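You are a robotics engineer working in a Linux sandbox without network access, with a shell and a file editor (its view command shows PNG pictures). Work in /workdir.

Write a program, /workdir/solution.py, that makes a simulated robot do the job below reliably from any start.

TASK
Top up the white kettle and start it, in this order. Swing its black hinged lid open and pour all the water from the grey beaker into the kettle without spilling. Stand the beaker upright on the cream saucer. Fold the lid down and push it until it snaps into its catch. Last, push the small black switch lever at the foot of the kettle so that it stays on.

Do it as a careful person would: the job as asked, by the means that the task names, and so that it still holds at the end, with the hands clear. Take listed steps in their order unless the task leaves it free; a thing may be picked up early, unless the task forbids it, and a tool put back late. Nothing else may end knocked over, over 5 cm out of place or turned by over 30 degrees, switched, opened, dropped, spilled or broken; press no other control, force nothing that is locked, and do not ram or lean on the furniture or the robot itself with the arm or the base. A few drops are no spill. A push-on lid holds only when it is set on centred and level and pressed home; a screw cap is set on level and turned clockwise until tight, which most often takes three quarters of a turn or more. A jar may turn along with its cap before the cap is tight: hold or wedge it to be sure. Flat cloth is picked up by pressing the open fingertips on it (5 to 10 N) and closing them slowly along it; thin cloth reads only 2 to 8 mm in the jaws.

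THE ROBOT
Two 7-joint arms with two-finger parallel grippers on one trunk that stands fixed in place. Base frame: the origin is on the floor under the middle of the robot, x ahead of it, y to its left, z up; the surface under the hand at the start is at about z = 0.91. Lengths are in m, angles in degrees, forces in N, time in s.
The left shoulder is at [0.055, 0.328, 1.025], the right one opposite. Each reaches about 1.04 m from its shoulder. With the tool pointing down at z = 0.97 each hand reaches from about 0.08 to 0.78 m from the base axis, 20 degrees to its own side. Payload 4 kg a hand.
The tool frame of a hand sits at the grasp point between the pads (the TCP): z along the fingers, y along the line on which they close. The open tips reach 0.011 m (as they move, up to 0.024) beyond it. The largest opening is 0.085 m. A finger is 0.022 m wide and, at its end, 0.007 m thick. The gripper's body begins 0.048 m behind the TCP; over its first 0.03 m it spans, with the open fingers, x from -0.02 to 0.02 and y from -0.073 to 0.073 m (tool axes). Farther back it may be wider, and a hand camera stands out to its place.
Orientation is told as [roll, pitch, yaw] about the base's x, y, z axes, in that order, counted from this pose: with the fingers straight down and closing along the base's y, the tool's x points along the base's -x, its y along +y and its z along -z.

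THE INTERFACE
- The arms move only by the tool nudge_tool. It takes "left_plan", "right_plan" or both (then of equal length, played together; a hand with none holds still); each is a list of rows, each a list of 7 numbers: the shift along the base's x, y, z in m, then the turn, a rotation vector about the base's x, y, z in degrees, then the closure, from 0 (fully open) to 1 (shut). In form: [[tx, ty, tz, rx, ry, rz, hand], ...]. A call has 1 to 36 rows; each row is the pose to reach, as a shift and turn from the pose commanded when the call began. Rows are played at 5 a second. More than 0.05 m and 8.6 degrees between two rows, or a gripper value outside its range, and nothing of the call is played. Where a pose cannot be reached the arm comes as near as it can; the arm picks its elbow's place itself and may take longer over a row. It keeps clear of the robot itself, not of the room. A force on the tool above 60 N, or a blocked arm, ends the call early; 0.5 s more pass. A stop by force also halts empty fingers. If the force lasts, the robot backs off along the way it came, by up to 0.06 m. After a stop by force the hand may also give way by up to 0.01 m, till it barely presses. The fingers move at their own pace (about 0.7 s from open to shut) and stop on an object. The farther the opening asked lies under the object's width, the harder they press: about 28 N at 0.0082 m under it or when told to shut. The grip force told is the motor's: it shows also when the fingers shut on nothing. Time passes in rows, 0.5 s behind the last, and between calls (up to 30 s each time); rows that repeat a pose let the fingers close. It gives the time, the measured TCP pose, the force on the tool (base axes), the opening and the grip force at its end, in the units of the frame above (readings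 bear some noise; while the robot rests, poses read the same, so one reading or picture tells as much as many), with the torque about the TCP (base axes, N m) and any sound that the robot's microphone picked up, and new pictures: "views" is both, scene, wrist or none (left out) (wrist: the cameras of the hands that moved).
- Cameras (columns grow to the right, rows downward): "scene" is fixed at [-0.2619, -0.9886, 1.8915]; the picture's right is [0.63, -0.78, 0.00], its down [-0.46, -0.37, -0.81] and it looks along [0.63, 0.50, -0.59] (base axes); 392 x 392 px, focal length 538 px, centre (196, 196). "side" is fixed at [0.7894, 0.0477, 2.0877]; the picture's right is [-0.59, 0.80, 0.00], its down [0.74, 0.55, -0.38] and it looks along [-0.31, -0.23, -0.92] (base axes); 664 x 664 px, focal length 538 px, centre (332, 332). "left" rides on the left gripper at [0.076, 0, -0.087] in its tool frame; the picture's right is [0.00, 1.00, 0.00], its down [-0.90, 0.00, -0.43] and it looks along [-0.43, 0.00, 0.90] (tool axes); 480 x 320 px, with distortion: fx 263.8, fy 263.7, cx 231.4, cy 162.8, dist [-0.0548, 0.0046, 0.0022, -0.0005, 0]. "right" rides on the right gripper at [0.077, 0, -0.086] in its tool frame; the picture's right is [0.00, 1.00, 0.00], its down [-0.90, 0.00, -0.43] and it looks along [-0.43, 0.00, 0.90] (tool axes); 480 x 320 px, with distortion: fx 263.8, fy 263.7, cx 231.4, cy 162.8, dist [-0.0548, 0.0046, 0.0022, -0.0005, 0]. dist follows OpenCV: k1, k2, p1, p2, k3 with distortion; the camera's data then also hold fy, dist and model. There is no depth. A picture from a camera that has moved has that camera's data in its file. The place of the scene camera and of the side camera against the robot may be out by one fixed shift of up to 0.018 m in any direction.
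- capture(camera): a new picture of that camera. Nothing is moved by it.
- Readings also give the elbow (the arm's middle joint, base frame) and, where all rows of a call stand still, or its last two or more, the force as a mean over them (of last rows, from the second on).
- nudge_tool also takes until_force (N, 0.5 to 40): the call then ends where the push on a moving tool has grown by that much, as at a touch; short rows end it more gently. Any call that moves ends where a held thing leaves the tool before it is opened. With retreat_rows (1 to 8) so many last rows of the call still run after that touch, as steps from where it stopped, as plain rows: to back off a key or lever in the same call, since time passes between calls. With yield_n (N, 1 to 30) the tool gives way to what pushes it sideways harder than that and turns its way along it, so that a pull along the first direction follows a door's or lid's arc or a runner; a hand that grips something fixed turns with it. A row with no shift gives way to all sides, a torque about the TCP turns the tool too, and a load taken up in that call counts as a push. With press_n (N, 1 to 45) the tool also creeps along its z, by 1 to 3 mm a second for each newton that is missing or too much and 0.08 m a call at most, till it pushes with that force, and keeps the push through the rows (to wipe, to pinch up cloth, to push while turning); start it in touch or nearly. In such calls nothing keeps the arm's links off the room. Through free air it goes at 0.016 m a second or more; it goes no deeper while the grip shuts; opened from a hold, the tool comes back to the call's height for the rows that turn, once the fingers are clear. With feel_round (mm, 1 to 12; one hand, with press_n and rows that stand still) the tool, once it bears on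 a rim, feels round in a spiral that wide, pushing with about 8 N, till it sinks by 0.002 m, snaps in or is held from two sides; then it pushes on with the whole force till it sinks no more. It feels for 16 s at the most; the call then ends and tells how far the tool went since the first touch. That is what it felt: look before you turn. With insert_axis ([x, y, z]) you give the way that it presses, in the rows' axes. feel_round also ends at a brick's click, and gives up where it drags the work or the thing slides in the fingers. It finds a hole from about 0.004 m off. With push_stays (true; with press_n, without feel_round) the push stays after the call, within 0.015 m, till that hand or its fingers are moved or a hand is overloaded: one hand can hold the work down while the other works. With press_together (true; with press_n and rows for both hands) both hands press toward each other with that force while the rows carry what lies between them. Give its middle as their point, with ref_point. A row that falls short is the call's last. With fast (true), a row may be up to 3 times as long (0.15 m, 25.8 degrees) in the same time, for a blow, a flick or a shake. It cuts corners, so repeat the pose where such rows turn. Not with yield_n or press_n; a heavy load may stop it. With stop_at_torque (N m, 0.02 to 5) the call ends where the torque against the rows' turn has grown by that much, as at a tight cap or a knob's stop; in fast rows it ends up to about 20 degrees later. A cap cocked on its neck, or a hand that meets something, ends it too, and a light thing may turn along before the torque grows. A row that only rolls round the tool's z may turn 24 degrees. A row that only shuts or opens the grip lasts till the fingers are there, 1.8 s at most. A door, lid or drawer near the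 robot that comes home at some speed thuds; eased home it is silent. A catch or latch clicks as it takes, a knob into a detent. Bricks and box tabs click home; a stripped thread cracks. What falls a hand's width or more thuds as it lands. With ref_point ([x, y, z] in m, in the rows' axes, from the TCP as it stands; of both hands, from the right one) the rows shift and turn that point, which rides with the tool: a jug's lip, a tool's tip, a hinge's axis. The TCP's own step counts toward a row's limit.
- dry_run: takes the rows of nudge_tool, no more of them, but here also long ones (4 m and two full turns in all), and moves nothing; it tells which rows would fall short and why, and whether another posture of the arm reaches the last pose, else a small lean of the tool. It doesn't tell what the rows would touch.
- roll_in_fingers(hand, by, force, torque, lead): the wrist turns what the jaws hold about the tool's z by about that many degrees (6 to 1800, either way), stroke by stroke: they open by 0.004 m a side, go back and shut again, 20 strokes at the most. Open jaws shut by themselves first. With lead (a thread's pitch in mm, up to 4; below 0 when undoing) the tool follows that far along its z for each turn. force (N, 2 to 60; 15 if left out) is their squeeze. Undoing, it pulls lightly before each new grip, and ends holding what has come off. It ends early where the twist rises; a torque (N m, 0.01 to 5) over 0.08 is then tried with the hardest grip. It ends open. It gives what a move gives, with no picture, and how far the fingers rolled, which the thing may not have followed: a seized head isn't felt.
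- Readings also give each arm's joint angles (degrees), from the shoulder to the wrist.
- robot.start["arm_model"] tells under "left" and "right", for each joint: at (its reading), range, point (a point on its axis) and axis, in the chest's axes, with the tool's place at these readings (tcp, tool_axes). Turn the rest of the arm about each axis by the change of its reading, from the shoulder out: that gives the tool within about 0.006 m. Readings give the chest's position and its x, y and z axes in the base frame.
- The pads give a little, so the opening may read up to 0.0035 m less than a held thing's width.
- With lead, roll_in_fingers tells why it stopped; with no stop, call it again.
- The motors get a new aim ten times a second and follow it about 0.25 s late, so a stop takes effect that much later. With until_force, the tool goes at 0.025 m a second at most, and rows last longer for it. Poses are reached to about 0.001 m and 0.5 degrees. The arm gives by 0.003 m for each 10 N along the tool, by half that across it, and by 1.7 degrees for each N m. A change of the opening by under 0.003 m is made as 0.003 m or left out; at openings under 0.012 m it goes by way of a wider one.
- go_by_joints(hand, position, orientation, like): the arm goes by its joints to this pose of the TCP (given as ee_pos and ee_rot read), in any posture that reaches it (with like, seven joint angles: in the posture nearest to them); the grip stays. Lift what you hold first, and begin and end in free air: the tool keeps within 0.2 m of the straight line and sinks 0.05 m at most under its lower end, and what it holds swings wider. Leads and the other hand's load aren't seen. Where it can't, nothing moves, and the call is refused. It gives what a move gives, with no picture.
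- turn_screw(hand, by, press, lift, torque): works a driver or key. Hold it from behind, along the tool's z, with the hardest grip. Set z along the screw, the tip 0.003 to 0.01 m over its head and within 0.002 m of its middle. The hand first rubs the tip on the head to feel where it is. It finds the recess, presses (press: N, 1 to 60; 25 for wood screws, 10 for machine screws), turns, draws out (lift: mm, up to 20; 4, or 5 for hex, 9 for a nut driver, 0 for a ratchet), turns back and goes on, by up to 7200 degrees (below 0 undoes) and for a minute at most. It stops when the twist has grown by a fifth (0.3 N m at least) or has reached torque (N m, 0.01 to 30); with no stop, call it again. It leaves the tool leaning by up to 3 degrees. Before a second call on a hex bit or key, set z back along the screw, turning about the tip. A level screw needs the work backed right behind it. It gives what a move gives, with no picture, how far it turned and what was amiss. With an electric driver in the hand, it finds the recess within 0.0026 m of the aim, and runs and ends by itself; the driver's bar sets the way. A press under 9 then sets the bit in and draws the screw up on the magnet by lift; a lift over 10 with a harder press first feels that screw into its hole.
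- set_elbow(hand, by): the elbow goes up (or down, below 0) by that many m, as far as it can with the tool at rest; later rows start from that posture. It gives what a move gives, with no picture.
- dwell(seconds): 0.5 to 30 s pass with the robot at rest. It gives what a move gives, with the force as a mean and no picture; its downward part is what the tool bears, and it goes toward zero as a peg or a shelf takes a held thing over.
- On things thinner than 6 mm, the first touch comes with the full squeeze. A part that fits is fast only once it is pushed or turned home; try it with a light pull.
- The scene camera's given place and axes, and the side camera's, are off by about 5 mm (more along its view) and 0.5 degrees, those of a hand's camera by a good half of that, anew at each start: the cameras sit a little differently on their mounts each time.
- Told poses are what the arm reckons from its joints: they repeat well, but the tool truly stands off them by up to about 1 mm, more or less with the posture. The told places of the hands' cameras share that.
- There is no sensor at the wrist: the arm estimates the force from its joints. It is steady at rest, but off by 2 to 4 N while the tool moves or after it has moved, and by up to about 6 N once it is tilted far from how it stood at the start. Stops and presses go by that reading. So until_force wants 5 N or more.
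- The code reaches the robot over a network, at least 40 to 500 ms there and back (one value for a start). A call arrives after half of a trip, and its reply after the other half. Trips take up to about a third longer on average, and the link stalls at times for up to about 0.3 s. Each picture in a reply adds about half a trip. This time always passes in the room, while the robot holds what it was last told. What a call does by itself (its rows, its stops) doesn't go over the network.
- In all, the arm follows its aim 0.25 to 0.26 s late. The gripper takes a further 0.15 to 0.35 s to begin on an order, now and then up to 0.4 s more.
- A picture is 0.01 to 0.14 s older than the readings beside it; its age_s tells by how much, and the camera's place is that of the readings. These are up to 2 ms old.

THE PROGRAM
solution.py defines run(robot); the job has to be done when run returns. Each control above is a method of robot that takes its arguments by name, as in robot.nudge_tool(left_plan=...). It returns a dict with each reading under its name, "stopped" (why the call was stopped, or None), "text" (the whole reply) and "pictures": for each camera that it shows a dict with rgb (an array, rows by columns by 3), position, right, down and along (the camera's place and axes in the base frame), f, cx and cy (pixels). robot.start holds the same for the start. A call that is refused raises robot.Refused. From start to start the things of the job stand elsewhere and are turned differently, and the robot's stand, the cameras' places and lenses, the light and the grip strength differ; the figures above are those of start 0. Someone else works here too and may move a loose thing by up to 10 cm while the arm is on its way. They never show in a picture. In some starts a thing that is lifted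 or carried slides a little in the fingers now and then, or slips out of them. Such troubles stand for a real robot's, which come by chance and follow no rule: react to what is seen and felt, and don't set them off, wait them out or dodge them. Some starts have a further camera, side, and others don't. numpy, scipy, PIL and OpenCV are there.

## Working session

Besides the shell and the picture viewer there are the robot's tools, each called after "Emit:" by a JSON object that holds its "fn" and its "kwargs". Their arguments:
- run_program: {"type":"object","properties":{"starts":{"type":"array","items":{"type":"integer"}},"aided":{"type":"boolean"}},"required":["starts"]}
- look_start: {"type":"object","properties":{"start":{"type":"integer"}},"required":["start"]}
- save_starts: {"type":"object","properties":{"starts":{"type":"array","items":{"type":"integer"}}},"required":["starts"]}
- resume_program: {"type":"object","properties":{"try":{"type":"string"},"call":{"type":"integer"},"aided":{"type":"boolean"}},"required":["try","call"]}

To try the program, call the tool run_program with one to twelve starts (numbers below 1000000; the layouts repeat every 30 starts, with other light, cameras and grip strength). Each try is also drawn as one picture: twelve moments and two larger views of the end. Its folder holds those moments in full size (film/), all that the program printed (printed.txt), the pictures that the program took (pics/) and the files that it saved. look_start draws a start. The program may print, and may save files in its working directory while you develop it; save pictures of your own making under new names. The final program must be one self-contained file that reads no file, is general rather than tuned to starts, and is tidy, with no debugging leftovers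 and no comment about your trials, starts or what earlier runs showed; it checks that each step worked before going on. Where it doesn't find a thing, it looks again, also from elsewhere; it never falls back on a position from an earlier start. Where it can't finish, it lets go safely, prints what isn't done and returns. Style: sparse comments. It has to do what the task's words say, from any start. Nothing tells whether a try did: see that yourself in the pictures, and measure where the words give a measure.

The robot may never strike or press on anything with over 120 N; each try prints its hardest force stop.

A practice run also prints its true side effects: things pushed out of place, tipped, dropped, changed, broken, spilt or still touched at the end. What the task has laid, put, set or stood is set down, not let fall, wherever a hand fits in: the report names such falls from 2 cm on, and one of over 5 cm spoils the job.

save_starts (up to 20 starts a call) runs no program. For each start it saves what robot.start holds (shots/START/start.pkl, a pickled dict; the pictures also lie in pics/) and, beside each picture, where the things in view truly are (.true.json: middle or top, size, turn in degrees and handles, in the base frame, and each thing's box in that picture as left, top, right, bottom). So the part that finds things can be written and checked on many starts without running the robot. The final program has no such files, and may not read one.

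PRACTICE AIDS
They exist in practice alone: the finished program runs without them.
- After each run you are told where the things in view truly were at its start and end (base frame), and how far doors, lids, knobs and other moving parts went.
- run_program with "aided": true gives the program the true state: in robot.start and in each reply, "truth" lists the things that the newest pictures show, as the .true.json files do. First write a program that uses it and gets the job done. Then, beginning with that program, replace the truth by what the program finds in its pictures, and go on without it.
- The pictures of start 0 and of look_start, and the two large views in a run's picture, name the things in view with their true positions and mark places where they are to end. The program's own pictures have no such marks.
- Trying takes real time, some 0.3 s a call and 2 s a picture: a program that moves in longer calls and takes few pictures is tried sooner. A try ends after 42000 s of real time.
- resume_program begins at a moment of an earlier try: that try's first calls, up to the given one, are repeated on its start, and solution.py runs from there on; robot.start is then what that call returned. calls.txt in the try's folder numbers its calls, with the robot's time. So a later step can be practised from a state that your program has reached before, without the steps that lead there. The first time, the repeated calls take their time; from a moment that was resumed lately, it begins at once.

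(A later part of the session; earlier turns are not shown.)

```bash
cd /workdir && cat p_paths.py p_arm.py
```

```text
# ---------------------------------------------------------------- the paths of the job

GRIP_DEPTH, GRIP_SHORT = 0.031, 0.003
KNOB_WIDTH, KNOB_GAP = 0.022, 0.05
PALM, PRY_ANGLE = np.array([-0.02, 0, -0.05]), 9.0
FULL_TILT = 112.0


def drawn_back(pose, back, up=0.0):
    return pose[0] - back * pose[1][..., :, 2] + up * UP, pose[1]


def knob_pose(kettle, v, angle):
    """The pads' lower front corners on the knob, clear of the lid's dome."""
    R = turn(kettle.axes[:, 0], angle) @ aim(kettle.yaw + v["yaw"], v["pitch"])
    return kettle.on_lid(KNOB, angle) - apply(R, [-0.004, 0, tip_reach(KNOB_WIDTH) - 0.009]), R


def lid_legs(kettle, v, begin, end):
    first, last = knob_pose(kettle, v, begin), knob_pose(kettle, v, end)
    near = dict(touch=("body",), skip=("lid",))
    legs = [Leg(drawn_back(first, 0.16, 0.02)), Leg(drawn_back(first, 0.06), KNOB_GAP), Leg(first, KNOB_GAP, **near)]
    legs += [Leg(knob_pose(kettle, v, a), KNOB_WIDTH, **near) for a in np.linspace(begin, end, 7)[1:]]
    return legs + [Leg(drawn_back(last, 0.13), KNOB_GAP, **near)]


def pry_pose(kettle, v, angle=0.0, up=0.0):
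    """Level fingers round the knob and the palm on the lid near its hinge, tipped up about the palm."""
    flat, tipped = aim(kettle.yaw + v["pry"], -2.0), aim(kettle.yaw + v["pry"], -2.0 - angle)
    palm = kettle.at(KNOB) + apply(flat, PALM - [0, 0, 0.011]) + up * UP
    return palm - apply(tipped, PALM), tipped


def pry_legs(kettle, v):
    grip, near = pry_pose(kettle, v), dict(skip=("lid", "body", "handle"))
    return [Leg(drawn_back(grip, 0.05, 0.06), KNOB_GAP), Leg(drawn_back(grip, 0, 0.028), KNOB_GAP, **near),
            Leg(pry_pose(kettle, v, PRY_ANGLE), KNOB_GAP, **near), Leg(drawn_back(grip, 0.05, 0.06), KNOB_GAP, **near)]


def opening_legs(kettle, v):
    swing = lid_legs(kettle, v, 0.0, LID_OPEN)
    return [swing[0], *pry_legs(kettle, v), *swing]


def grip_pose(rim, yaw, pitch):
    return rim - GRIP_DEPTH * UP - GRIP_SHORT * heading(yaw), aim(yaw, pitch)


# A held beaker: the middle of its rim in the tool frame, and its turn against the tool.
Hold = namedtuple("Hold", "rim axes")


def hold_of(pose, rim, upright=UP):
    axis = apply(inverse(pose[1]), upright)
    ahead = unit(np.cross(Y, axis))
    ahead = ahead * np.sign(ahead[..., 2:])
    return Hold(apply(inverse(pose[1]), rim - pose[0]), np.stack([ahead, np.cross(axis, ahead), axis], -1))


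def carrying(hold, rim, axes):
    R = axes @ inverse(hold.axes)
    return rim - apply(R, hold.rim), R


def load_points(hold):
    ring = BEAKER_RADIUS * heading(np.arange(0, 360, 36.0))
    points = np.concatenate([ring - depth * UP for depth in np.linspace(0, BEAKER_HEIGHT, 4)])
    return hold.rim[..., None, :] + points @ inverse(hold.axes)


def pour_pose(kettle, v, hold, tilt):
    """The beaker tipped to the hand's right, its lip just short of the middle of the kettle's mouth."""
    way = kettle.yaw - 90 + v["way"] + (v["way_end"] - v["way"]) * tilt / FULL_TILT
    ahead = heading(way)
    swing = turn(heading(way + 90), np.broadcast_to(tilt, np.shape(way)))
    height = MOUTH + v["height"] + np.interp(tilt, [0, 30, 50, 70, 90], [0.085, 0.075, 0.048, 0.018, 0])
    lip = kettle.at([0, 0.004, 0]) + height[..., None] * UP - 0.014 * ahead
    return carrying(hold, lip - BEAKER_RADIUS * apply(swing, ahead), swing @ turn(UP, way + 90 - v["lean"]))


def fetch_legs(beaker, v):
    grip = grip_pose(beaker, v["yaw"], v["pitch"])
    before = grip[0] - 0.075 * heading(v["yaw"]) + 0.035 * UP, grip[1]
    above = before[0] - 0.015 * heading(v["yaw"]) + 0.13 * UP, grip[1]
    return [Leg(above), Leg(before, touch=("beaker",)), Leg(grip, skip=("beaker",))], hold_of(grip, beaker)


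def pour_legs(kettle, v, hold, pose):
    """From where the beaker is lifted to the full tilt and back to the front of the kettle."""
    held = dict(width=2 * BEAKER_RADIUS, skip=("beaker",), load=load_points(hold))
    ready = pour_pose(kettle, v, hold, 0.0)
    front = ready[0] - 0.14 * kettle.axes[:, 0], ready[1]
    lifted = pose[0] * [1, 1, 0] + 1.08 * UP, pose[1]
    legs = [Leg(lifted, touch=("counter", "saucer", "lever", "bottle", "handle"), **held), Leg(front, **held), Leg(ready, **held)]
    tilts = np.linspace(0, FULL_TILT, 9)
    return legs + [Leg(pour_pose(kettle, v, hold, t), **held) for t in np.r_[tilts[1:], tilts[-3::-2]]] + [Leg(front, **held)]


def place_legs(saucer, v, hold):
    held = dict(width=2 * BEAKER_RADIUS, skip=("beaker",), load=load_points(hold))
    down = carrying(hold, level(saucer, SAUCER_WELL + BEAKER_HEIGHT), turn(UP, v["set_yaw"]))
    away = down[0] - 0.07 * heading(v["set_yaw"]) + 0.04 * UP, down[1]
    return [Leg(drawn_back(down, 0, 0.08), **held), Leg(down, touch=("counter", "saucer"), **held),
            Leg(away, skip=("beaker",)), Leg(drawn_back(away, 0, 0.14), skip=("beaker",))]


def poke_pose(point, R):
    """The shut fingers' lowest end edge on a point."""
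    edge = -0.009 * np.clip(3 * R[..., 2, :1], -1, 1) * X + tip_reach(0.0) * UP
    return point - apply(R, edge), R


def lever_legs(kettle, v):
    R = aim(kettle.yaw + v["yaw"], v["pitch"], v["roll"])
    touch = poke_pose(kettle.at(LEVER_PAD), R)
    over = touch[0] + 0.025 * UP, R
    return [Leg(drawn_back(over, 0.16, 0.08), 0.0), Leg(drawn_back(over, 0.05), 0.0), Leg(over, 0.0, ("lever",)),
            Leg((touch[0] - 0.012 * UP, R), 0.0, ("lever", "counter"))]


POUR_RANGES = dict(way=(-50, 50), way_end=(-60, 30), lean=(5, 45), height=(0.025, 0.06))
KNOB_RANGES = dict(yaw=(-25, 35), pitch=(15, 45))
LEVER_RANGES = dict(yaw=(-20, 80), pitch=(35, 70), roll=(-25, 25))


def robot_obstacles(chain, other, joints):
    points = other.forward(joints[None])
    line = [*points[2][0, [1, 3, 5]], points[0][0]]
    return [("other arm", rod(a, b, 0.09), 0.05) for a, b in zip(line, line[1:])] + [
        ("mast", rod(np.array([-0.02, 0, 0.7]), np.array([-0.02, 0, 1.9]), 0.06), 0.05),
        ("own base", rod(chain.shoulder - 0.3 * UP, chain.shoulder, 0.07), 0.04)]


# ---------------------------------------------------------------- moving the arm

class Arm:
    def __init__(self, robot, side):
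        self.robot, self.side, self.reply = robot, side, robot.start
        self.chain = Chain(robot.start, side)
        self.opening = OPEN

    def read(self, name):
        return np.array(self.reply[f"{self.side}_{name}"], float)

    @property
    def pose(self):
        return self.read("ee_pos"), Rotation.from_euler("xyz", self.read("ee_rot"), degrees=True).as_matrix() @ FINGERS_DOWN

    @property
    def joints(self):
        return np.radians(self.read("joint angles"))

    @property
    def width(self):
        return float(self.read("grip_width"))

    def send(self, rows, **options):
        rows = [[*map(float, row), float(np.clip(1 - self.opening / OPEN, 0, 1))] for row in rows]
        self.reply = self.robot.nudge_tool(**{f"{self.side}_plan": rows}, **options)

    def grip(self, opening, rows=4):
        self.opening = opening
        self.send([np.zeros(6)] * rows)

    def move(self, *poses, speed=0.16, spin=32.0, opening=None, **options):
        """Through these poses, easing in and out (m/s, degrees/s). False where it was stopped or fell short."""
        if opening is not None:
            self.opening = opening
        keys = [self.pose, *poses]
        spans = [max(length(b[0] - a[0]) / speed, np.degrees(length(turn_between(a[1], b[1]))) / spin, 1e-6)
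                 for a, b in zip(keys, keys[1:])]
        times = np.r_[0, np.cumsum(spans)]
        calls = int(times[-1] / 6.3) + 1
        for call in range(calls):
            pace = np.ones(int(np.ceil(times[-1] / calls * 5)) + 3)
            ramp = np.minimum(np.arange(1, len(pace) + 1) / 4, 1)
            pace = np.minimum(ramp, ramp[::-1])
            here, rows = self.pose, []
            for t in (call + np.cumsum(pace) / pace.sum()) * times[-1] / calls:
                i = min(np.searchsorted(times, t, "right") - 1, len(spans) - 1)
                p, R = blend(keys[i], keys[i + 1], min((t - times[i]) / spans[i], 1.0))
                rows.append(np.r_[p - here[0], np.degrees(turn_between(here[1], R))])
            self.send(rows, **options)
            if self.reply["stopped"] or length(self.pose[0] - p) > 0.012:
                return False
        return True

    def repost(self, pose, joints):
        angles = Rotation.from_matrix(pose[1] @ FINGERS_DOWN).as_euler("xyz", degrees=True)
        try:
            self.reply = self.robot.go_by_joints(hand=self.side, position=pose[0].tolist(), orientation=angles.tolist(),
                                                 like=np.degrees(joints).tolist())
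        except self.robot.Refused as why:
            print("refused", why)
            return False
        return not self.reply["stopped"]
```

```bash
cd /workdir && cat p_view.py p_find.py
```

```text
# ---------------------------------------------------------------- pictures

def ramp(value, zero, one):
    return np.clip((value - zero) / (one - zero), 0, 1)


def arc(radius, z, begin, end, count):
    return radius * heading(np.linspace(begin, end, count)) + z * UP


def ring(radius, z, count=48):
    return arc(radius, z, 0, 360, count + 1)[:-1]


class View:
    """One picture with its camera's place, and a mask of what is hidden in it."""

    def __init__(self, picture):
        self.picture = picture
        self.position = np.array(picture["position"], float)
        self.axes = Rotation.from_matrix(np.array([picture[k] for k in ("right", "down", "along")], float).T).as_matrix()
        self.rgb = cv2.GaussianBlur(np.asarray(picture["rgb"], np.float32), (0, 0), 0.6)
        grey = self.rgb.mean(2)
        self.light = grey / max(np.percentile(grey, 85), 1.0)
        red, green, blue = np.moveaxis(np.log(cv2.GaussianBlur(self.rgb, (0, 0), 0.7) + 4), 2, 0)
        self.redness, self.yellowness = red - green, green - blue
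        self.tones = np.dstack([np.sqrt(self.light), self.redness, self.yellowness])
        self.free = np.pad(np.ones_like(grey[3:-3, 3:-3]), 3)

    def corrected(self, change):
        """The camera's place after a shift (m) and a turn (degrees) in its own axes."""
        return self.position + self.axes @ change[:3], self.axes @ turn(change[3:], 1.0)

    def project(self, points, place=None):
        position, axes = place or (self.position, self.axes)
        c, d = self.picture, (points - position) @ axes
        depth = np.maximum(d[..., 2], 1e-4)
        x, y = np.clip(d[..., 0] / depth, -2, 2), np.clip(d[..., 1] / depth, -2, 2)
        k1, k2, p1, p2, k3 = c.get("dist", np.zeros(5))
        r = x * x + y * y
        gain = 1 + r * (k1 + r * (k2 + r * k3))
        u = x * gain + 2 * p1 * x * y + p2 * (r + 2 * x * x)
        v = y * gain + 2 * p2 * x * y + p1 * (r + 2 * y * y)
        return np.stack([c["cx"] - 0.5 + c["f"] * u, c["cy"] - 0.5 + c.get("fy", c["f"]) * v], -1)

    def scale(self, points):
        """Pixels a metre at these points."""
        return self.picture["f"] / np.maximum((points - self.position) @ self.axes[:, 2], 0.02)

    @staticmethod
    def sample(image, pixels):
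        flat = pixels.reshape(len(pixels), -1, 2).astype(np.float32)
        values = cv2.remap(image.astype(np.float32), flat, None, cv2.INTER_LINEAR, borderMode=cv2.BORDER_CONSTANT)
        return values.reshape(*pixels.shape[:-1], *image.shape[2:])

    def mean(self, image, points, weights=1.0):
        """The picture's mean over each row of points, and the share of them that is in sight."""
        pixels = self.project(points)
        free = self.sample(self.free, pixels) * weights
        return (self.sample(image, pixels) * free).sum(-1) / (free.sum(-1) + 1e-6), free.mean(-1)

    def facing(self, spots, points):
        """The points set about each spot, with their x towards the camera."""
        toward = unit((self.position - spots) * [1, 1, 0] + 1e-9 * X)
        return spots[:, None] + points @ np.stack([toward, np.cross(UP, toward), 0 * toward + UP], 1)

    def contrast(self, image, inside, outside):
        (a, seen_a), (b, seen_b) = self.mean(image, inside), self.mean(image, outside)
        return (a - b) * np.minimum(seen_a, seen_b)

    def hide(self, points):
        if ((points - self.position) @ self.axes[:, 2]).min() > 0.005:
            hull = cv2.convexHull(np.round(self.project(points) * 16).astype(np.int32))
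            cv2.fillConvexPoly(self.free, hull, 0, shift=4)

    def hide_balls(self, middles, radii):
        for middle, radius in zip(middles, radii):
            self.hide(middle + ring(radius, 0, 12) @ self.axes.T)

    def without(self, parts):
        view = copy.copy(self)
        view.free = self.free.copy()
        for points in parts:
            view.hide(points)
        return view

    def outline(self, points, step=2.5):
        """Evenly spaced points on the silhouette of a convex part, as mixes of its corners, with outward normals."""
        pixels = self.project(points)
        first = cv2.convexHull(pixels.astype(np.float32), returnPoints=False)[:, 0]
        second = np.roll(first, -1)
        sides = pixels[second] - pixels[first] + 1e-9
        ends = np.cumsum(length(sides))
        along = np.arange(step / 2, ends[-1], max(step, ends[-1] / 160))
        i = np.searchsorted(ends, along)
        share = (1 - (ends[i] - along) / length(sides[i]))[:, None]
        return (first[i], second[i], share), unit(sides[i][:, ::-1] * [1, -1])

    def edges(self, pixels, normals, rising, reach):
        """Where the strongest edge lies along each normal (pixels), and its strength: in rising light, or else in any tone."""
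        steps = np.arange(-reach - 1, reach + 1.01, 0.5)
        line = pixels[:, None] + steps[:, None] * normals[:, None]
        side = (normals[:, ::-1] * [1, -1])[:, None]
        profile = sum(self.sample(self.tones, line + s * side) for s in (-1, 0, 1)) / 3
        slope = profile[:, 2:] - profile[:, :-2]
        strength = np.where(np.reshape(rising, (-1, 1)), np.maximum(slope[..., 0], 0), length(slope * [0.6, 0.8, 0.8]))
        peak = (strength[:, 1:-1] >= strength[:, :-2]) & (strength[:, 1:-1] > strength[:, 2:])
        i = np.argmax(strength[:, 1:-1] * peak * np.exp(-0.5 * (steps[2:-2] / reach) ** 2), 1) + 1
        a, b, c = (strength[np.arange(len(i)), i + k] for k in (-1, 0, 1))
        offset = steps[i + 1] + 0.25 * (a - c) / np.minimum(a - 2 * b + c, -1e-9)
        found = peak.any(1)
        return np.where(found, offset, 0), b * found

    def in_sight(self, pixels, normals):
        return np.minimum(self.sample(self.free, pixels + 2 * normals), self.sample(self.free, pixels - 2 * normals)) > 0.99


def mix(points, corners):
    first, second, share = corners
    return points[first] + (points[second] - points[first]) * share


Fit = namedtuple("Fit", "values share count")


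def fit_edges(view, trace, guess, spread, reaches, faint=0.02):
    """Moves a model's outline onto the edges of a picture.

    trace(values) gives a function from values to the outline's pixels, their normals, and where the light rises along
    them. The fit tells the share of the outline that lies on an edge, and the number of its points.
    """
    guess, spread = np.array(guess, float), np.array(spread, float)
    values, share, count = guess.copy(), 0.0, 0
    for reach in reaches:
        pixels, normals, rising = trace(values)
        count = len(normals)
        if count < 15:
            return Fit(values, 0.0, count)
        here = pixels(values)
        offsets, strength = view.edges(here, normals, rising, reach)
        weights = ramp(strength, faint, 4 * faint)
        J = np.stack([((pixels(values + 0.01 * s) - here) * normals).sum(1) / 0.01 for s in np.diag(spread)], 1)
        step = np.zeros(len(values))
        for width in (reach, reach / 2, reach / 3, reach / 3):
            w = weights / (1 + ((offsets - J @ step) / max(width, 0.8)) ** 2) ** 2
            step = np.linalg.solve((J.T * w) @ J + np.eye(len(step)), (J.T * w) @ offsets - (values - guess) / spread)
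        values = values + step * spread
        share = float(np.mean((np.abs(offsets - J @ step) < 1.2) & (weights > 0.25)))
    return Fit(values, share, count)


def best_fit(view, trace, guess, spread, reach, faint=0.02):
    """The best of fits that begin with searches of different widths."""
    fits = []
    for first in (reach, reach / 2, reach / 4):
        reaches = np.round(np.geomspace(max(first, 3), 2, 3 + int(first > 6) + int(first > 12)))
        fits.append(fit_edges(view, trace, guess, spread, reaches, faint))
        if fits[-1].share > 0.85:
            break
    return max(fits, key=lambda fit: fit.share)


# ---------------------------------------------------------------- finding things roughly

def grid(middle, reach, step):
    steps = np.arange(-round(reach / step), round(reach / step) + 1) * step
    spots = np.stack(np.meshgrid(steps, steps, 0.0), -1).reshape(-1, 3)
    return level(middle, 0.0) + spots[length(spots) <= reach]


def peaks(score, spots, least, count=3):
    """The best spots, at least a beaker's width apart."""
    scores = score(spots)
    for _ in range(count):
        best = spots[np.argmax(scores)]
        if scores.max() < least:
            return
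        near = grid(best, 0.016, 0.002)
        yield near[np.argmax(score(near))]
        scores[length(spots - best) < 2 * BEAKER_RADIUS] = -np.inf


def body_radius(z):
    return np.interp(z, [BODY_FOOT, MOUTH], [0.079, 0.060])


def kettle_score(views, spots):
    """A black top and a black foot, each against something lighter, with white between them."""
    top = np.r_[ring(0.04, 1.125, 10), ring(0.018, 1.125, 4)], arc(0.076, 1.125, 80, 280, 12)
    foot = arc(0.084, 0.926, -70, 70, 12), arc(0.112, COUNTER, -70, 70, 12)
    body = np.concatenate([arc(body_radius(z), z, -55, 55, 6) for z in (0.96, 1.0, 1.04, 1.08)])
    total = 0.0
    for view in views:
        black, pale = ramp(view.light, 0.36, 0.2), ramp(view.light, 0.35, 0.6) * ramp(view.redness, 0.16, 0.1)
        white, seen = view.mean(pale, view.facing(spots, body))
        total = total + (white - 0.7) * seen
        for inside, outside in (top, foot):
            total = total + view.contrast(black, view.facing(spots, inside), view.facing(spots, outside))
    return total


def kettle_yaw(views, spot):
    """The turn that puts handle and lever on something darker than what lies beside them."""
    yaws = np.arange(-180, 180, 3.0)
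    line = np.linspace(0, 1, 4, endpoint=False)[:, None, None] * np.diff(HANDLE, axis=0) + HANDLE[:-1]
    black = np.r_[line.reshape(-1, 3), [LEVER_PAD - back * LEVER_OUT for back in (-0.004, 0, 0.004, 0.008, 0.012)]]
    points, total = spot + black @ inverse(turn(UP, yaws)), 0.0
    for view in views:
        rays = points[:, :, None] + unit(view.position - points)[:, :, None] * np.linspace(0.015, 0.3, 20)[:, None]
        clear = post(spot, 0.074, MOUTH + 0.012, 0.1)(rays).min(2) > 0
        shade, pixels = np.log(view.light + 0.05), view.project(points)
        across = 0.02 * view.scale(spot + UP) * ring(1, 0, 8)[:, :2]
        around = view.sample(shade, pixels[:, :, None] + across)
        sides = np.minimum(around[..., :4], around[..., 4:]).max(-1)
        ridge = ramp(sides - view.sample(shade, pixels), 0.2, 0.7) * ramp(view.sample(view.light, pixels), 0.6, 0.4)
        total = total + ((ridge - 0.3) * clear * view.sample(view.free, pixels)).mean(1)
    total = gaussian_filter1d(total, 1.0, mode="wrap")
    return float(yaws[np.argmax(total)])


def against_wood(view, kettle):
    """Lightness, redness and yellowness of a picture against those of the worktop in front of the kettle."""
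    pixels = view.project(level(grid(kettle.at([-0.2, -0.12, 0]), 0.2, 0.01), COUNTER))
    pixels = pixels[view.sample(view.free, pixels) > 0.99]
    wood = 0.8, 0.18, 0.25
    if len(pixels) > 40:
        colours = np.array([view.sample(image, pixels) for image in (view.light, view.redness, view.yellowness)])
        wood = np.median(colours[:, colours[1] >= np.percentile(colours[1], 20)], 1)
    return view.light / wood[0], view.redness - wood[1], view.yellowness - wood[2]


def patch_score(view, match, wood, inside, outside):
    (filled, seen), (spread, seen_round) = view.mean(match, inside), view.mean(match, outside)
    backed = 0.6 + 0.4 * view.mean(wood, outside)[0]
    return ((filled - spread) * backed - 0.15) * np.sqrt(seen * seen_round)


def upright(view, spots, radius, low, high):
    """Points within and round the silhouette of a standing cylinder."""
    wide = radius + 0.012
    inside = np.r_[arc(0.8 * radius, low, -90, 90, 7), arc(0.8 * radius, high, 90, 270, 7),
                   ring(0.75 * radius, (low + high) / 2, 8), ring(0.3 * radius, high, 3)]
    sides = [[0, s * wide, z] for s in (1, -1) for z in np.linspace(low, high, 5)[1:-1]]
    outside = np.r_[arc(wide, low, -90, 90, 8), arc(wide, high, 90, 270, 8), sides]
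    return view.facing(spots, inside), view.facing(spots, outside)


def beaker_score(view, kettle, spots):
    light, red, yellow = against_wood(view, kettle)
    grey = ramp(red, -0.05, -0.1) * ramp(yellow, -0.1, -0.2) * ramp(light, 1.35, 1.1)
    shape = upright(view, spots, BEAKER_RADIUS, COUNTER + 0.004, COUNTER + BEAKER_HEIGHT)
    return patch_score(view, grey, ramp(red, -0.1, -0.05), *shape)


def saucer_score(view, kettle, spots):
    light, red, yellow = against_wood(view, kettle)
    cream = ramp(red, -0.06, -0.11) * ramp(yellow, -0.36, -0.27) * ramp(light, 0.6, 0.9)
    inside = np.r_[ring(0.064, SAUCER_RIM - 0.003, 20), ring(0.04, SAUCER_WELL, 8)]
    shape = spots[:, None] + inside, spots[:, None] + ring(0.087, SAUCER_RIM, 24)
    return patch_score(view, cream, ramp(red, -0.1, -0.05), *shape)


def bottle_score(view, kettle, spots):
    yellow = ramp(view.yellowness, 0.6, 0.9) * ramp(view.redness, 0.36, 0.24)
    return view.contrast(yellow, *upright(view, spots, 0.014, BOTTLE_TOP - 0.014, BOTTLE_TOP))


def likely_spots(score, view, kettle, least, count=3):
    """Places on the worktop round the kettle that look like the thing."""
    spots = grid(kettle.at([-0.18, -0.1, 0]), 0.45, 0.008)
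    spots = spots[(length(spots - level(kettle.origin, 0)) > 0.1) & ((spots - kettle.origin) @ kettle.axes[:, 0] < 0.17)]
    return peaks(lambda spots: score(view, kettle, spots), spots, least, count)
```

```bash
cd /workdir && cat p_fit.py
```

```text
# ---------------------------------------------------------------- measuring things by their outlines

# Straight pieces of an open finger's silhouette in the tool frame (mm), with the background to their left.
FINGER = np.array([[6.7, 42.3, 9.8, -4.6, 42.4, 10.0], [-9.3, 42.1, 3.0, -9.3, 42.1, -24.4],
                   [7.4, 55.7, -21.9, 7.3, 55.7, -10.8], [7.1, 56.0, -0.7, 7.2, 53.5, 4.7],
                   [13.2, 53.6, -31.2, 13.0, 51.2, -29.3], [13.0, 55.3, -35.1, 13.1, 54.3, -31.6],
                   [8.0, 65.7, -34.1, 8.2, 60.4, -32.3], [13.3, 68.0, -35.7, 13.5, 63.8, -36.1],
                   [-10.5, 43.5, -26.4, -10.6, 46.2, -26.4], [10.8, 48.7, 8.1, 10.6, 43.2, 7.8]]).reshape(-1, 2, 3) / 1000


def fit_mount(view, pose):
    """How the hand's camera really sits, from where the open fingers show in its picture."""
    pieces = np.concatenate([FINGER, FINGER[:, ::-1] * [1, -1, 1]]) @ pose[1].T + pose[0]
    counts = np.maximum(length(np.diff(view.project(pieces), axis=1))[:, 0] / 2.5, 3).astype(int)
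    points = np.concatenate([a + (b - a) * ((np.arange(n) + 0.5) / n)[:, None] for (a, b), n in zip(pieces, counts)])
    onward = points + 0.01 * np.repeat(pieces[:, 1] - pieces[:, 0], counts, 0)

    def pixels(change, which=points):
        return view.project(which, view.corrected(change))

    def trace(change):
        return pixels, unit(pixels(change, onward) - pixels(change))[:, ::-1] * [-1, 1], True

    spread = [0.0025, 0.0025, 0.004, 0.3, 0.3, 0.3]
    fits = [fit_edges(view, trace, np.zeros(6), spread, (reach, 10, 5, 3, 2)) for reach in (30, 20, 12)]
    return max(fits, key=lambda fit: fit.share)


def lathe(*profile, count=40):
    return np.concatenate([ring(radius, z, count) for radius, z in profile])


def box(*spans):
    return np.stack(np.meshgrid(*spans), -1).reshape(-1, len(spans))


def kettle_shapes():
    """Convex parts: the white body, its mouth, the lid and its knob, and the other black ones."""
    mouth = np.r_[lathe((0.055, 1.1205), (0.055, 1.1215)), [[0, 0.076, 1.121]]]
    lid = lathe((0.0536, 1.1194), (0.058, 1.122), (0.058, 1.127), (0.039, 1.1317), (0.015, 1.1333))
    lid[:, 1] = np.minimum(lid[:, 1], 0.0421)
    ball = 0.011 * lathe(*heading(np.arange(-90.0, 91, 30))[:, :2], count=12)
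    along_lever = turn(UP, bearing(LEVER_OUT)).T
    return [lathe((0.0794, BODY_FOOT), (0.0712, 1.03), (0.0605, 1.12)), mouth, lid,
            KNOB + lathe((0.011, -0.0038), (0.011, 0.0034), count=16),
            lathe((0.0887, 0.9103), (0.0887, 0.9316)), lathe((0.079, 0.926), (0.0794, BODY_FOOT)),
            box((0.096, 0.125), (-0.012, 0.012), (0.9466, 0.9502)) @ along_lever,
            box((0.076, 0.096), (-0.0046, 0.0046), (0.945, 0.951)) @ along_lever,
            box((-0.014, 0.014), (-0.064, -0.056), (1.116, 1.1275)),
            *[np.r_[a + ball, b + ball] for a, b in zip(HANDLE, HANDLE[1:])]]


KETTLE_SHAPES = kettle_shapes()


def kettle_parts(kettle):
    return [kettle.on_lid(s, kettle.lid) if i in (2, 3) else kettle.at(s) for i, s in enumerate(KETTLE_SHAPES)]


def first_hit(view, parts, points):
    """Which part the ray through each point meets first, or -1."""
    rays, depths = points - view.position, []
    for part in parts:
        planes = ConvexHull(part).equations
        speed = rays @ planes[:, :3].T + 1e-12
        depth = -(planes[:, :3] @ view.position + planes[:, 3]) / speed
        enter, leave = np.where(speed < 0, depth, 0).max(-1), np.where(speed > 0, depth, 9).min(-1)
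        depths.append(np.where(enter < leave, enter, np.inf))
    return np.where(np.isfinite(depths).any(0), np.argmin(depths, 0), -1)


def fit_kettle(view, guess):
    """The kettle's place and its lid's angle, from the borders of its black parts."""

    def trace(values):
        parts = kettle_parts(Kettle(*values))
        corners, normals = zip(*[view.outline(part) for part in parts])
        owner = np.concatenate([np.full(len(n), i) for i, n in enumerate(normals)])
        normals = np.concatenate(normals)

        def outline(values):
            return np.concatenate([mix(part, c) for part, c in zip(kettle_parts(Kettle(*values)), corners)])

        points = outline(values)
        aside = (normals @ view.axes[:, :2].T) / view.scale(points)[:, None]
        inner, outer = first_hit(view, parts, np.stack([points - aside, points + 2 * aside]))
        keep = (inner == owner) & ((inner > 1) != (outer > 1)) & (inner != 1) & (outer != 1)
        keep &= view.in_sight(view.project(points), normals)
        normals = (normals * np.where(inner > 1, 1, -1)[:, None])[keep]
        return lambda values: view.project(outline(values)[keep]), normals, True

    reach = 0.014 * float(view.scale(guess.at(KNOB)))
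    return best_fit(view, trace, [*guess.origin[:2], guess.yaw, 0.0, guess.lid], [0.01, 0.01, 4, 0.001, 3], reach)


BEAKER_SHAPE = lathe((BEAKER_RADIUS, 0), (BEAKER_RADIUS - 0.001, -BEAKER_HEIGHT + 0.004), (0.032, -BEAKER_HEIGHT))
SAUCER_SHAPE = lathe((SAUCER_RADIUS, SAUCER_RIM), (SAUCER_RADIUS, SAUCER_RIM - 0.002), count=60)


def fit_rings(view, place, parts, rising, spread, reach, faint):
    """Fits the outlines of convex parts, which place(points, values) sets in the room."""
    def trace(values):
        corners, normals = zip(*[view.outline(place(part, values)) for part in parts])
        points = np.concatenate([mix(part, c) for part, c in zip(parts, corners)])
        signs = np.repeat(rising, [len(n) for n in normals])
        normals = np.concatenate(normals)
        keep = view.in_sight(view.project(place(points, values)), normals)
        return lambda values: view.project(place(points[keep], values)), normals[keep], signs[keep]

    return best_fit(view, trace, np.zeros(len(spread)), spread, reach, faint)


def shifted(points, values):
    """Points of the beaker after a shift (m) and a tip (degrees) about its grip."""
    tip = turn(np.asarray(values)[..., 3:] @ np.eye(3)[:2], 1.0)
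    return (points + GRIP_DEPTH * UP) @ inverse(tip) - GRIP_DEPTH * UP + values[..., None, :3]


def fit_beaker(view, rim, loose=False):
    """The middle of a standing beaker's rim, and its axis."""
    def place(points, values):
        return rim + shifted(points, values)

    spread = [0.01, 0.01, 0.004, 4, 4] if loose else [0.01, 0.01, 0.001, 0.01, 0.01]
    parts = ring(BEAKER_BORE, 0), BEAKER_SHAPE
    fit = fit_rings(view, place, parts, (True, False), spread, 0.01 * float(view.scale(rim)), 0.008)
    middle, above = place(np.array([0 * UP, UP]), fit.values)
    return fit._replace(values=(middle, above - middle))


def in_hand(pose, hold, points):
    return pose[0] + (hold.rim + points @ hold.axes.T) @ pose[1].T


def fit_hold(view, pose, hold):
    """How the beaker sits between the fingers: the shift and tip that put most of its rim on edges."""
    pixels = np.stack(np.meshgrid(*map(np.arange, view.light.shape[::-1])), -1)
    outward = unit(pixels - view.project(in_hand(pose, hold, 0 * UP)) + 1e-6)
    strength = length(view.sample(view.tones, pixels + outward) - view.sample(view.tones, pixels - outward))
    strength /= cv2.dilate(strength, np.ones((5, 5), np.uint8)) + 0.025
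    edges = cv2.GaussianBlur(strength ** 2, (0, 0), 0.7)
    points = np.r_[ring(BEAKER_BORE, 0), ring(BEAKER_RADIUS, 0), arc(BEAKER_RADIUS, -0.004, 135, 225, 13)]
    rng, span = np.random.default_rng(0), np.array([0.01, 0.001, 0.01, 0.5, 15])
    trials = rng.uniform(-1, 1, (4000, 5)) * np.linspace(0, 1, 4000)[:, None] ** 0.5
    for spread in (0.12, 0.08, 0.05, 0.03, 0.02):
        scores = view.mean(edges, in_hand(pose, hold, shifted(points, trials * span)))[0]
        best = trials[np.argsort(0.02 * length(trials) - scores)[:30]]
        trials = np.r_[best, np.repeat(best, 30, 0) + rng.normal(size=(900, 5)) * spread * [1, 4, 1, 4, 1]]
    middle, above = in_hand(pose, hold, shifted(np.array([0 * UP, UP]), best[0] * span))
    return Fit(hold_of(pose, middle, above - middle), float(scores.max()), len(points))


def water_line(view, pose, hold):
    """How clearly a level line shows on the far inner wall of the upright beaker in the hand."""
    wall = np.array([arc(BEAKER_BORE - 0.02 * depth, -depth, -65, 65, 120) for depth in np.arange(0.01, 0.086, 0.001)])
    tones = view.sample(view.tones, view.project(in_hand(pose, hold, wall))).reshape(len(wall), 20, 6, 3).mean(2)
    steps = length(tones[2:] - tones[:-2])
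    profile = np.median(np.maximum(steps[:-1], steps[1:]), axis=1)
    return float((profile[5:-5] / np.maximum(profile[:-10], profile[10:])).max())


def fit_saucer(view, spot):
    def place(points, values):
        return points + level(spot, 0) + values

    reach = 0.01 * float(view.scale(level(spot, SAUCER_RIM)))
    fit = fit_rings(view, place, [SAUCER_SHAPE], [False], [0.01, 0.01, 0.001], reach, 0.015)
    return fit._replace(values=level(spot + fit.values, 0))


def lamp_is_lit(view, kettle):
    pixels = view.project(kettle.at(LEVER_PAD - 0.008 * LEVER_OUT) + grid([0, 0], 0.01, 0.001))
    return view.sample(view.light, pixels).max() > 1.0 and np.percentile(view.sample(view.yellowness, pixels), 10) < -0.18


def stands_open(view, kettle):
    black, seen = view.mean(ramp(view.light, 0.5, 0.35), kettle.on_lid(arc(0.035, 1.126, 0, 180, 12)[None], LID_OPEN))
    return black[0] > 0.6 if seen[0] > 0.4 else kettle.lid > 45


def measure_kettle(view, guess):
    for _ in range(2):
        fit = fit_kettle(view, guess)
        guess = Kettle(*fit.values)
        is_open = stands_open(view, guess)
        if is_open == (guess.lid > 45):
            return guess if fit.share > 0.7 and fit.count > 120 else None
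        guess.lid = LID_OPEN * is_open


def find_kettle(view, near):
    """The kettle within a hand's width of a guess."""
    for spot in peaks(lambda spots: kettle_score([view], spots), grid(near.origin, 0.1, 0.006), 0.3, 1):
        for yaw in (kettle_yaw([view], spot), near.yaw):
            kettle = measure_kettle(view, Kettle(*spot[:2], yaw, lid=near.lid))
            if kettle:
                return kettle


def find_beaker(view, kettle, others):
    for spot in likely_spots(beaker_score, view.without(others), kettle, 0.05):
        fit = fit_beaker(view, level(spot, COUNTER + BEAKER_HEIGHT))
        if fit.share > 0.72 and fit.count > 2 * 0.1 * view.scale(fit.values[0]) / 2.5:
            return level(fit.values[0], COUNTER + BEAKER_HEIGHT)


def find_saucer(view, kettle, others):
    view = view.without(others)
    for spot in likely_spots(saucer_score, view, kettle, 0.1):
        fit = fit_saucer(view, spot)
        if fit.share > 0.8 and fit.count > 0.17 * view.scale(level(spot, SAUCER_RIM)) / 2.5:
            return fit.values
```

```bash
cd /workdir && cat dbg.py e6.py e10.py
```

```text
import pickle
np.set_printoptions(suppress=True,linewidth=200,precision=3)
def things(r): return {t['name']:t for t in r['truth']}
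STD=('clock','left_','right_','chest','right joints','left joints')
def extra(r): return ' | '.join(l for l in r['text'].split('\n') if not l.startswith(STD))
def say(a,tag):
    print(tag,'t',a.reply['clock'],'p',a.pose[0],'F',a.read('contact_force'),'w',a.width,a.read('finger_force'),'q',a.read('joint angles').round().astype(int),'stop',a.reply['stopped'],extra(a.reply))
def show(n,pl): print('  ',n,'cost %.2f worst %.2f'%(pl.cost,pl.worst),pl.why,{k:round(float(v),3 if abs(v)<1 else 0) for k,v in pl.values.items()},np.degrees(pl.joints).round().astype(int))
def run(robot):
    T=things(robot.start);LOG=[]
    l=T['kettle lid'];k=Kettle(*l['centre'][:2],bearing(np.array(l['axis'])))
    side='left' if k.origin[1]>0 else 'right';o='left' if side=='right' else 'right'
    a=Arm(robot,side);ch=a.chain;oc=Chain(robot.start,o)
    last={}
    def look(tag,cams=(side,)):
        for c in cams:
            r=robot.capture(camera=c);T.update({n:t for n,t in things(r).items() if n!='ceramic beaker' or t['centre'][2]<1.4})
            LOG.append((tag,c,r['pictures'][c],a.pose,a.width,dict(T),a.joints))
        B=T['ceramic beaker'];s=''
        for n in ('kettle','saucer','ceramic beaker'):
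            p=np.array(T[n]['centre'])
            if n in last and length(p-last[n])>0.0025: s+=f' {n} moved {(p-last[n])*1000}'
            last[n]=p
        print(tag,'t',a.reply['clock'],'lid',T['kettle lid']['now'],'kyaw',T['kettle']['yaw'],'sw',T['kettle switch']['now'],'w',a.width,'inhand',(np.array(B['centre'])-a.pose[0])@a.pose[1]*1000 if abs(a.width-.072)<.003 else '','tilt',B['tilt'],s,a.reply['stopped'] or '',extra(a.reply))
    def beaker(): return level(T['ceramic beaker']['centre'],COUNTER+BEAKER_HEIGHT)
    def saucer(): return np.array(T['saucer']['centre'])
    def kettle(): 
        l=T['kettle lid'];q=Kettle(0,0,T['kettle']['yaw']+90);return Kettle(*(l['pivot']-q.at(HINGE))[:2],q.yaw)
    def obst(lid,b=None): return robot_obstacles(ch,oc,oc.rest)+[('bottle',post(k.at([0.06,-0.22,0]),BOTTLE_RADIUS,BOTTLE_TOP),0.02),('saucer',post(saucer(),SAUCER_RADIUS,SAUCER_RIM),0.015),('beaker',post(beaker(),BEAKER_RADIUS,1.014),0.03)]+kettle_obstacles(k,lid)
    def jump(pose,q):
        ok=a.repost(pose,q);d=np.degrees(np.abs(a.joints-q).max())
        if not ok or d>8: print('REPOST',ok,d,np.degrees(a.joints-q).round())
    try:
        LOG.append(('start',side,robot.start['pictures'][side],a.pose,a.width,dict(T),a.joints))
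        last.update({n:np.array(T[n]['centre']) for n in ('kettle','saucer','ceramic beaker')})
        pl=Search(ch,obst(0)).best(lambda v:(lid_legs(k,v,0,82),((v['yaw']-5)/100)**2+((v['pitch']-30)/50)**2),KNOB_RANGES,a.joints,True);show('lid',pl)
        legs=lid_legs(k,pl.values,0,82)
        jump(legs[0].pose,pl.joints);look('far',(side,'scene'))
        k=kettle();legs=lid_legs(k,pl.values,0,82)
        a.move(legs[1].pose,opening=KNOB_GAP);look('preknob')
        k=kettle();legs=lid_legs(k,pl.values,0,82)
        a.move(legs[2].pose,speed=0.06);a.grip(0);look('gripknob')
        a.move(*[knob_pose(k,pl.values,an) for an in (4,8)],speed=0.02,spin=10);look('lid8')
        a.move(*[knob_pose(k,pl.values,an) for an in np.linspace(8,82,9)[1:]],speed=0.05,spin=25);look('lid82')
        a.grip(KNOB_GAP)
        a.move(legs[-1].pose,speed=0.08);look('back',(side,'scene'))
        k=kettle()
        def build(v):
            legs,hold=fetch_legs(b,v)
            return legs+pour_legs(k,v,hold,legs[-1].pose)+place_legs(sa,v,hold),3*v['height']
        a.grip(OPEN)
        for attempt in range(3):
            b,sa=beaker(),saucer()
            r=bearing(b-ch.shoulder);r2=bearing(sa-ch.shoulder)
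            p2=Search(ch,obst(82)).best(build,dict(yaw=(r-110,r+110),pitch=(12,35),set_yaw=(r2-90,r2+90),**POUR_RANGES),a.joints,True,rounds=10);show('pour',p2)
            v=p2.values;legs,hold=fetch_legs(b,v)
            jump(legs[0].pose,p2.joints);look('above')
            if length(b-beaker())>0.015: continue
            a.move(legs[1].pose);look('before')
            if length(b-beaker())>0.015: a.move(legs[0].pose);continue
            break
        b=beaker();legs,hold=fetch_legs(b,v)
        a.move(legs[2].pose,speed=0.05);look('at')
        a.grip(0);look('grip')
        legs=pour_legs(k,v,hold,a.pose)
        a.move(drawn_back(a.pose,0,0.015),speed=0.05);look('raise')
        a.move(legs[0].pose,speed=0.08);look('lift')
        a.move(legs[1].pose,speed=0.1,spin=25);look('front')
        a.move(legs[2].pose,speed=0.1);look('ready')
        a.move(legs[1].pose,speed=0.1);look('untilt',(side,'scene'))
        hold=hold_of(a.pose,np.array(T['ceramic beaker']['centre'])+BEAKER_HEIGHT/2*UP)
        legs=place_legs(saucer(),v,hold)
        a.move(legs[0].pose,speed=0.1,spin=25);look('over')
        legs=place_legs(saucer(),v,hold)
        a.move(legs[0].pose,drawn_back(legs[1].pose,0,0.012),speed=0.08)
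        a.move(drawn_back(legs[1].pose,0,-0.01),speed=0.01,until_force=6);look('touch')
        a.grip(OPEN)
        a.move(legs[2].pose,legs[3].pose,speed=0.08);look('away')
        k=kettle()
        pl=Search(ch,obst(82)).best(lambda v:(lid_legs(k,v,82,0),((v['yaw']-5)/100)**2+((v['pitch']-30)/50)**2),KNOB_RANGES,a.joints,True);show('lid',pl)
        legs=lid_legs(k,pl.values,82,0)
        jump(legs[0].pose,pl.joints);look('far2')
        a.move(legs[1].pose,opening=KNOB_GAP);look('preknob2')
        a.move(legs[2].pose,speed=0.06);a.grip(0)
        a.move(*[knob_pose(k,pl.values,an) for an in np.linspace(82,3,9)[1:]],speed=0.05,spin=25);look('lid3')
        a.grip(KNOB_GAP);a.move(drawn_back(a.pose,0.06,0.01));look('rel');a.grip(0)
        k=kettle()
        P=poke_pose(k.at(KNOB+0.004*UP),a.pose[1])
        a.move(drawn_back(P,0,0.015))
        for f in (10,20):
            a.move(drawn_back(P,0,-0.015),speed=0.01,until_force=f);look('press')
            if T['kettle lid']['now']<1:break
        a.move(drawn_back(P,0,0.02),drawn_back(P,0.14,0.03));a.grip(OPEN);look('closed')
        k=kettle()
        p3=Search(ch,obst(0)).best(lambda v:(lever_legs(k,v),((v['pitch']-55)/50)**2+((v['yaw']-30)/100)**2+(v['roll']/50)**2),LEVER_RANGES,a.joints,True);show('lever',p3)
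        legs=lever_legs(k,p3.values)
        jump(legs[0].pose,p3.joints);look('far3')
        a.move(legs[1].pose,opening=0);look('prelever');k=kettle();legs=lever_legs(k,p3.values);a.move(legs[2].pose)
        P=drawn_back(legs[2].pose,0,-0.025)
        a.move(drawn_back(P,0,-0.011),speed=0.01,until_force=15);look('lever')
        a.move(legs[2].pose,legs[1].pose);look('on');a.move(legs[0].pose);look('end')
    finally:
        pickle.dump(LOG,open('log.pkl','wb'))
def run(robot):
    T=things(robot.start);LOG=[]
    l=T['kettle lid'];k=Kettle(*l['centre'][:2],bearing(np.array(l['axis'])))
    side='left' if k.origin[1]>0 else 'right';o='left' if side=='right' else 'right'
    a=Arm(robot,side);ch=a.chain;oc=Chain(robot.start,o)
    out=open('out.txt','w')
    def look(tag,cam=side):
        r=robot.capture(camera=cam);T.update({t['name']:t for t in r['truth'] if t['centre'][2]<1.4})
        LOG.append((tag,cam,r['pictures'][cam],a.pose,a.width,dict(T),a.joints,r['truth']))
        K=T['kettle'];kn=np.array(T['kettle lid']['handles'][0])
        print(tag,'t',a.reply['clock'],'lid',T['kettle lid']['now'],'tilt',K['tilt'],'yaw',K['yaw'],'kettle',((np.array(K['centre'])-K0)@k.axes*1000).round(),'knob',((kn-a.pose[0])@a.pose[1]*1000).round(1),'F',((a.read('contact_force')-F0)@k.axes).round(1),'M',(a.read('ft_torque')@k.axes).round(2),'w',a.width,a.read('finger_force'),extra(a.reply)[:100],file=out)
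    def kettle():
        l=T['kettle lid'];q=Kettle(0,0,T['kettle']['yaw']+90);return Kettle(*(l['pivot']-q.at(HINGE))[:2],q.yaw)
    K0=np.array(T['kettle']['centre']);F0=0
    LOG.append(('start',side,robot.start['pictures'][side],a.pose,a.width,dict(T),a.joints,robot.start['truth']))
    def obst(lid): return robot_obstacles(ch,oc,oc.rest)+[('bottle',post(k.at([0.06,-0.22,0]),BOTTLE_RADIUS,BOTTLE_TOP),0.02)]+kettle_obstacles(k,lid)
    try:
        pl=Search(ch,obst(0)).best(lambda v:(opening_legs(k,v),((v['yaw']-5)/100)**2+((v['pitch']-30)/50)**2+((v['pry']-65)/40)**2),dict(pry=(35,70),**KNOB_RANGES),a.joints,True);show('lid',pl)
        v=pl.values;legs=opening_legs(k,v)
        a.repost(legs[0].pose,pl.joints);look('far');k=kettle();legs=opening_legs(k,v)
        a.move(legs[1].pose,opening=KNOB_GAP);look('prepry')
        a.move(legs[2].pose,opening=0.04);a.move(pry_pose(k,v,0,0.008),speed=0.05);F0=a.read('contact_force')
        a.move(pry_pose(k,v,0,-0.007),speed=0.01,until_force=8);z=(a.pose[0]-pry_pose(k,v)[0])[2];look(f'down {z*1000:.1f}')
        a.grip(0)
        a.move(*[pry_pose(k,v,an,min(z,0.001)-0.002) for an in (1,5,PRY_ANGLE)],speed=0.02,spin=6);look('pried')
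        a.move(pry_pose(k,v,3,0.003),speed=0.02,spin=10);look('eased')
        a.grip(KNOB_GAP);a.move(legs[2].pose,legs[1].pose,legs[0].pose,opening=KNOB_GAP);a.grip(OPEN);look('ajar')
        k=kettle();legs=lid_legs(k,v,3,82)
        a.move(legs[1].pose,opening=KNOB_GAP);look('preknob')
        if T['kettle lid']['now']<1: return
        a.move(legs[2].pose,speed=0.06);a.grip(0);F0=a.read('contact_force');look('gripknob')
        a.move(knob_pose(k,v,8),speed=0.01,spin=10,until_force=7);look('lid8')
        a.move(*[knob_pose(k,v,an) for an in np.linspace(8,80,9)[1:]],speed=0.05,spin=25);look('lid82')
        a.grip(KNOB_GAP)
        a.move(legs[-1].pose,speed=0.08);look('back')
        a.move(drawn_back(knob_pose(k,v,0),0.2,0.03),opening=OPEN);look('open')
        k=kettle();legs=lid_legs(k,v,82,4)
        a.move(legs[0].pose);look('far2');k=kettle();legs=lid_legs(k,v,82,4)
        a.move(legs[1].pose,opening=KNOB_GAP);look('preknob2')
        a.move(legs[2].pose,speed=0.06);a.grip(0);F0=a.read('contact_force');look('gripknob2')
        a.move(*[knob_pose(k,v,an) for an in np.linspace(82,4,9)[1:]],speed=0.05,spin=25);look('lid3')
        a.grip(KNOB_GAP);a.move(drawn_back(a.pose,0.06,0.01));look('rel');a.grip(0)
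        k=kettle()
        P=poke_pose(k.at(KNOB+0.004*UP),knob_pose(k,v,0)[1])
        a.move(drawn_back(P,0,0.015));F0=a.read('contact_force')
        for f in (15,25,35):
            a.move(drawn_back(P,0,-0.02),speed=0.01,until_force=f);look(f'press{f} {(a.pose[0]-P[0])[2]*1000:.1f}')
            if T['kettle lid']['now']<1:break
            a.move(drawn_back(P,0,0.01),speed=0.03)
        a.move(drawn_back(P,0,0.02),drawn_back(knob_pose(k,v,0),0.16,0.02));a.grip(OPEN);look('closed')
        print([ (e[0],e[5]['kettle lid']['now']) for e in LOG if e[0].startswith(('pried','ajar','open','press','closed'))])
    finally:
        pickle.dump(LOG,open('log.pkl','wb'));out.close()
```

```bash
cd /workdir && ls runs | tail -50 && ls shots | head -40 && cat vdev.py kd.py sheet.py && ls start0/pics
```

```text
003_start0
004_start0
005_start2
006_start0
007_start0
008_start0
009_start1
009_start14
009_start15
009_start17
009_start24
009_start29
009_start3
009_start9
010_start1
010_start17
010_start3
011_start1
011_start24
011_start3
012_start1
012_start17
013_start15
013_start20
013_start24
013_start3
0
1
10
11
12
13
14
15
16
17
18
19
2
20
21
22
23
24
25
26
27
28
29
3
4
5
6
7
8
9
import os
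exec(''.join(open('/workdir/'+f).read() for f in ('p_core.py','p_paths.py','p_view.py','p_find.py','p_fit.py') if os.path.exists('/workdir/'+f)))
from dev import load,truth,tile,pickle,glob
np.set_printoptions(suppress=True,linewidth=200,precision=4)
def tool(st,side): return np.array(st[side+'_ee_pos']),Rotation.from_euler('xyz',st[side+'_ee_rot'],degrees=True).as_matrix()@FINGERS_DOWN
def tk(T): l=T['kettle lid'];return Kettle(*l['centre'][:2],bearing(np.array(l['axis'])))
def sview(st,cam):
    v=View(st['pictures'][cam])
    for side in('left','right'):
        ch=Chain(st,side);m,r=ch.balls(ch.rest[None],hand_balls(OPEN));v.hide_balls(m[0],r)
    return v
from vdev import *
D=pickle.load(open('data.pkl','rb'))
def wv(e,hide=True):
    v=View(e['pic']);v.position,v.axes=v.corrected(e['mount'])
    if hide:
        b=hand_balls(e['width']);v.hide_balls(e['pose'][0]+b[:,:3]@e['pose'][1].T,b[:,3])
    return v
def truek(T):
    l=T['kettle lid'];ax=np.array(l['axis']);s=T['kettle switch']
    y1=T['kettle']['yaw']+90;y2=bearing(ax);y=(y1+y2)/2
    q=Kettle(0,0,y);o=np.array(l['pivot'])-q.at(HINGE)
    return Kettle(*o[:2],y)
def sel(run,tag): return [e for e in D if e['run']==run and e['tag']==tag][0]
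def overlay(v,tr,z=3,box=None,gam=.55):
    im=cv2.resize((255*(v.picture['rgb'][:,:,::-1]/255.)**gam*(0.7+0.3*v.free[...,None])).astype(np.uint8),None,fx=z,fy=z,interpolation=cv2.INTER_CUBIC)
    if tr is not None:
        px,n,off,w=tr
        for h,o,ww in zip(px,off,w):
            cv2.circle(im,tuple(((h+.5)*z*4).astype(int)),4,(0,0,255) if ww<.25 else (0,255,0) if abs(o)<.7 else (0,200,255),-1,shift=2)
    if box is not None:
        c=np.clip(np.array(box[:2])*z,np.array(box[2:])*z/2,np.array(im.shape[1::-1])-np.array(box[2:])*z/2)
        im=cv2.getRectSubPix(im,(box[2]*z,box[3]*z),(float(c[0]),float(c[1])))
    return im
import sys
from dev import *
L=pickle.load(open(sys.argv[1]+'/log.pkl','rb'));tags=sys.argv[2].split(',');ims=[]
for t in tags:
    cam=None
    if ':' in t: t,cam=t.split(':')
    for e in L:
        if e[0]==t and (e[1]==cam if cam else e[1] in('left','right')):
            im=e[2]['rgb'][:,:,::-1]
            if cam: 
                uv=proj(e[2],e[3][0]).round().astype(int);im=cv2.resize(cv2.getRectSubPix(im.copy(),(180,120),(float(uv[0]),float(uv[1]))),(480,320),interpolation=cv2.INTER_CUBIC)
            im=(255*(im/255.)**0.75).astype(np.uint8).copy();cv2.putText(im,t,(5,20),0,0.7,(0,255,255),2);ims.append(im);break
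cv2.imwrite('v/a.png',tile(ims,4))
000_left.json
000_left.png
000_right.json
000_right.png
000_scene.json
000_scene.png
000_side.json
000_side.png
```

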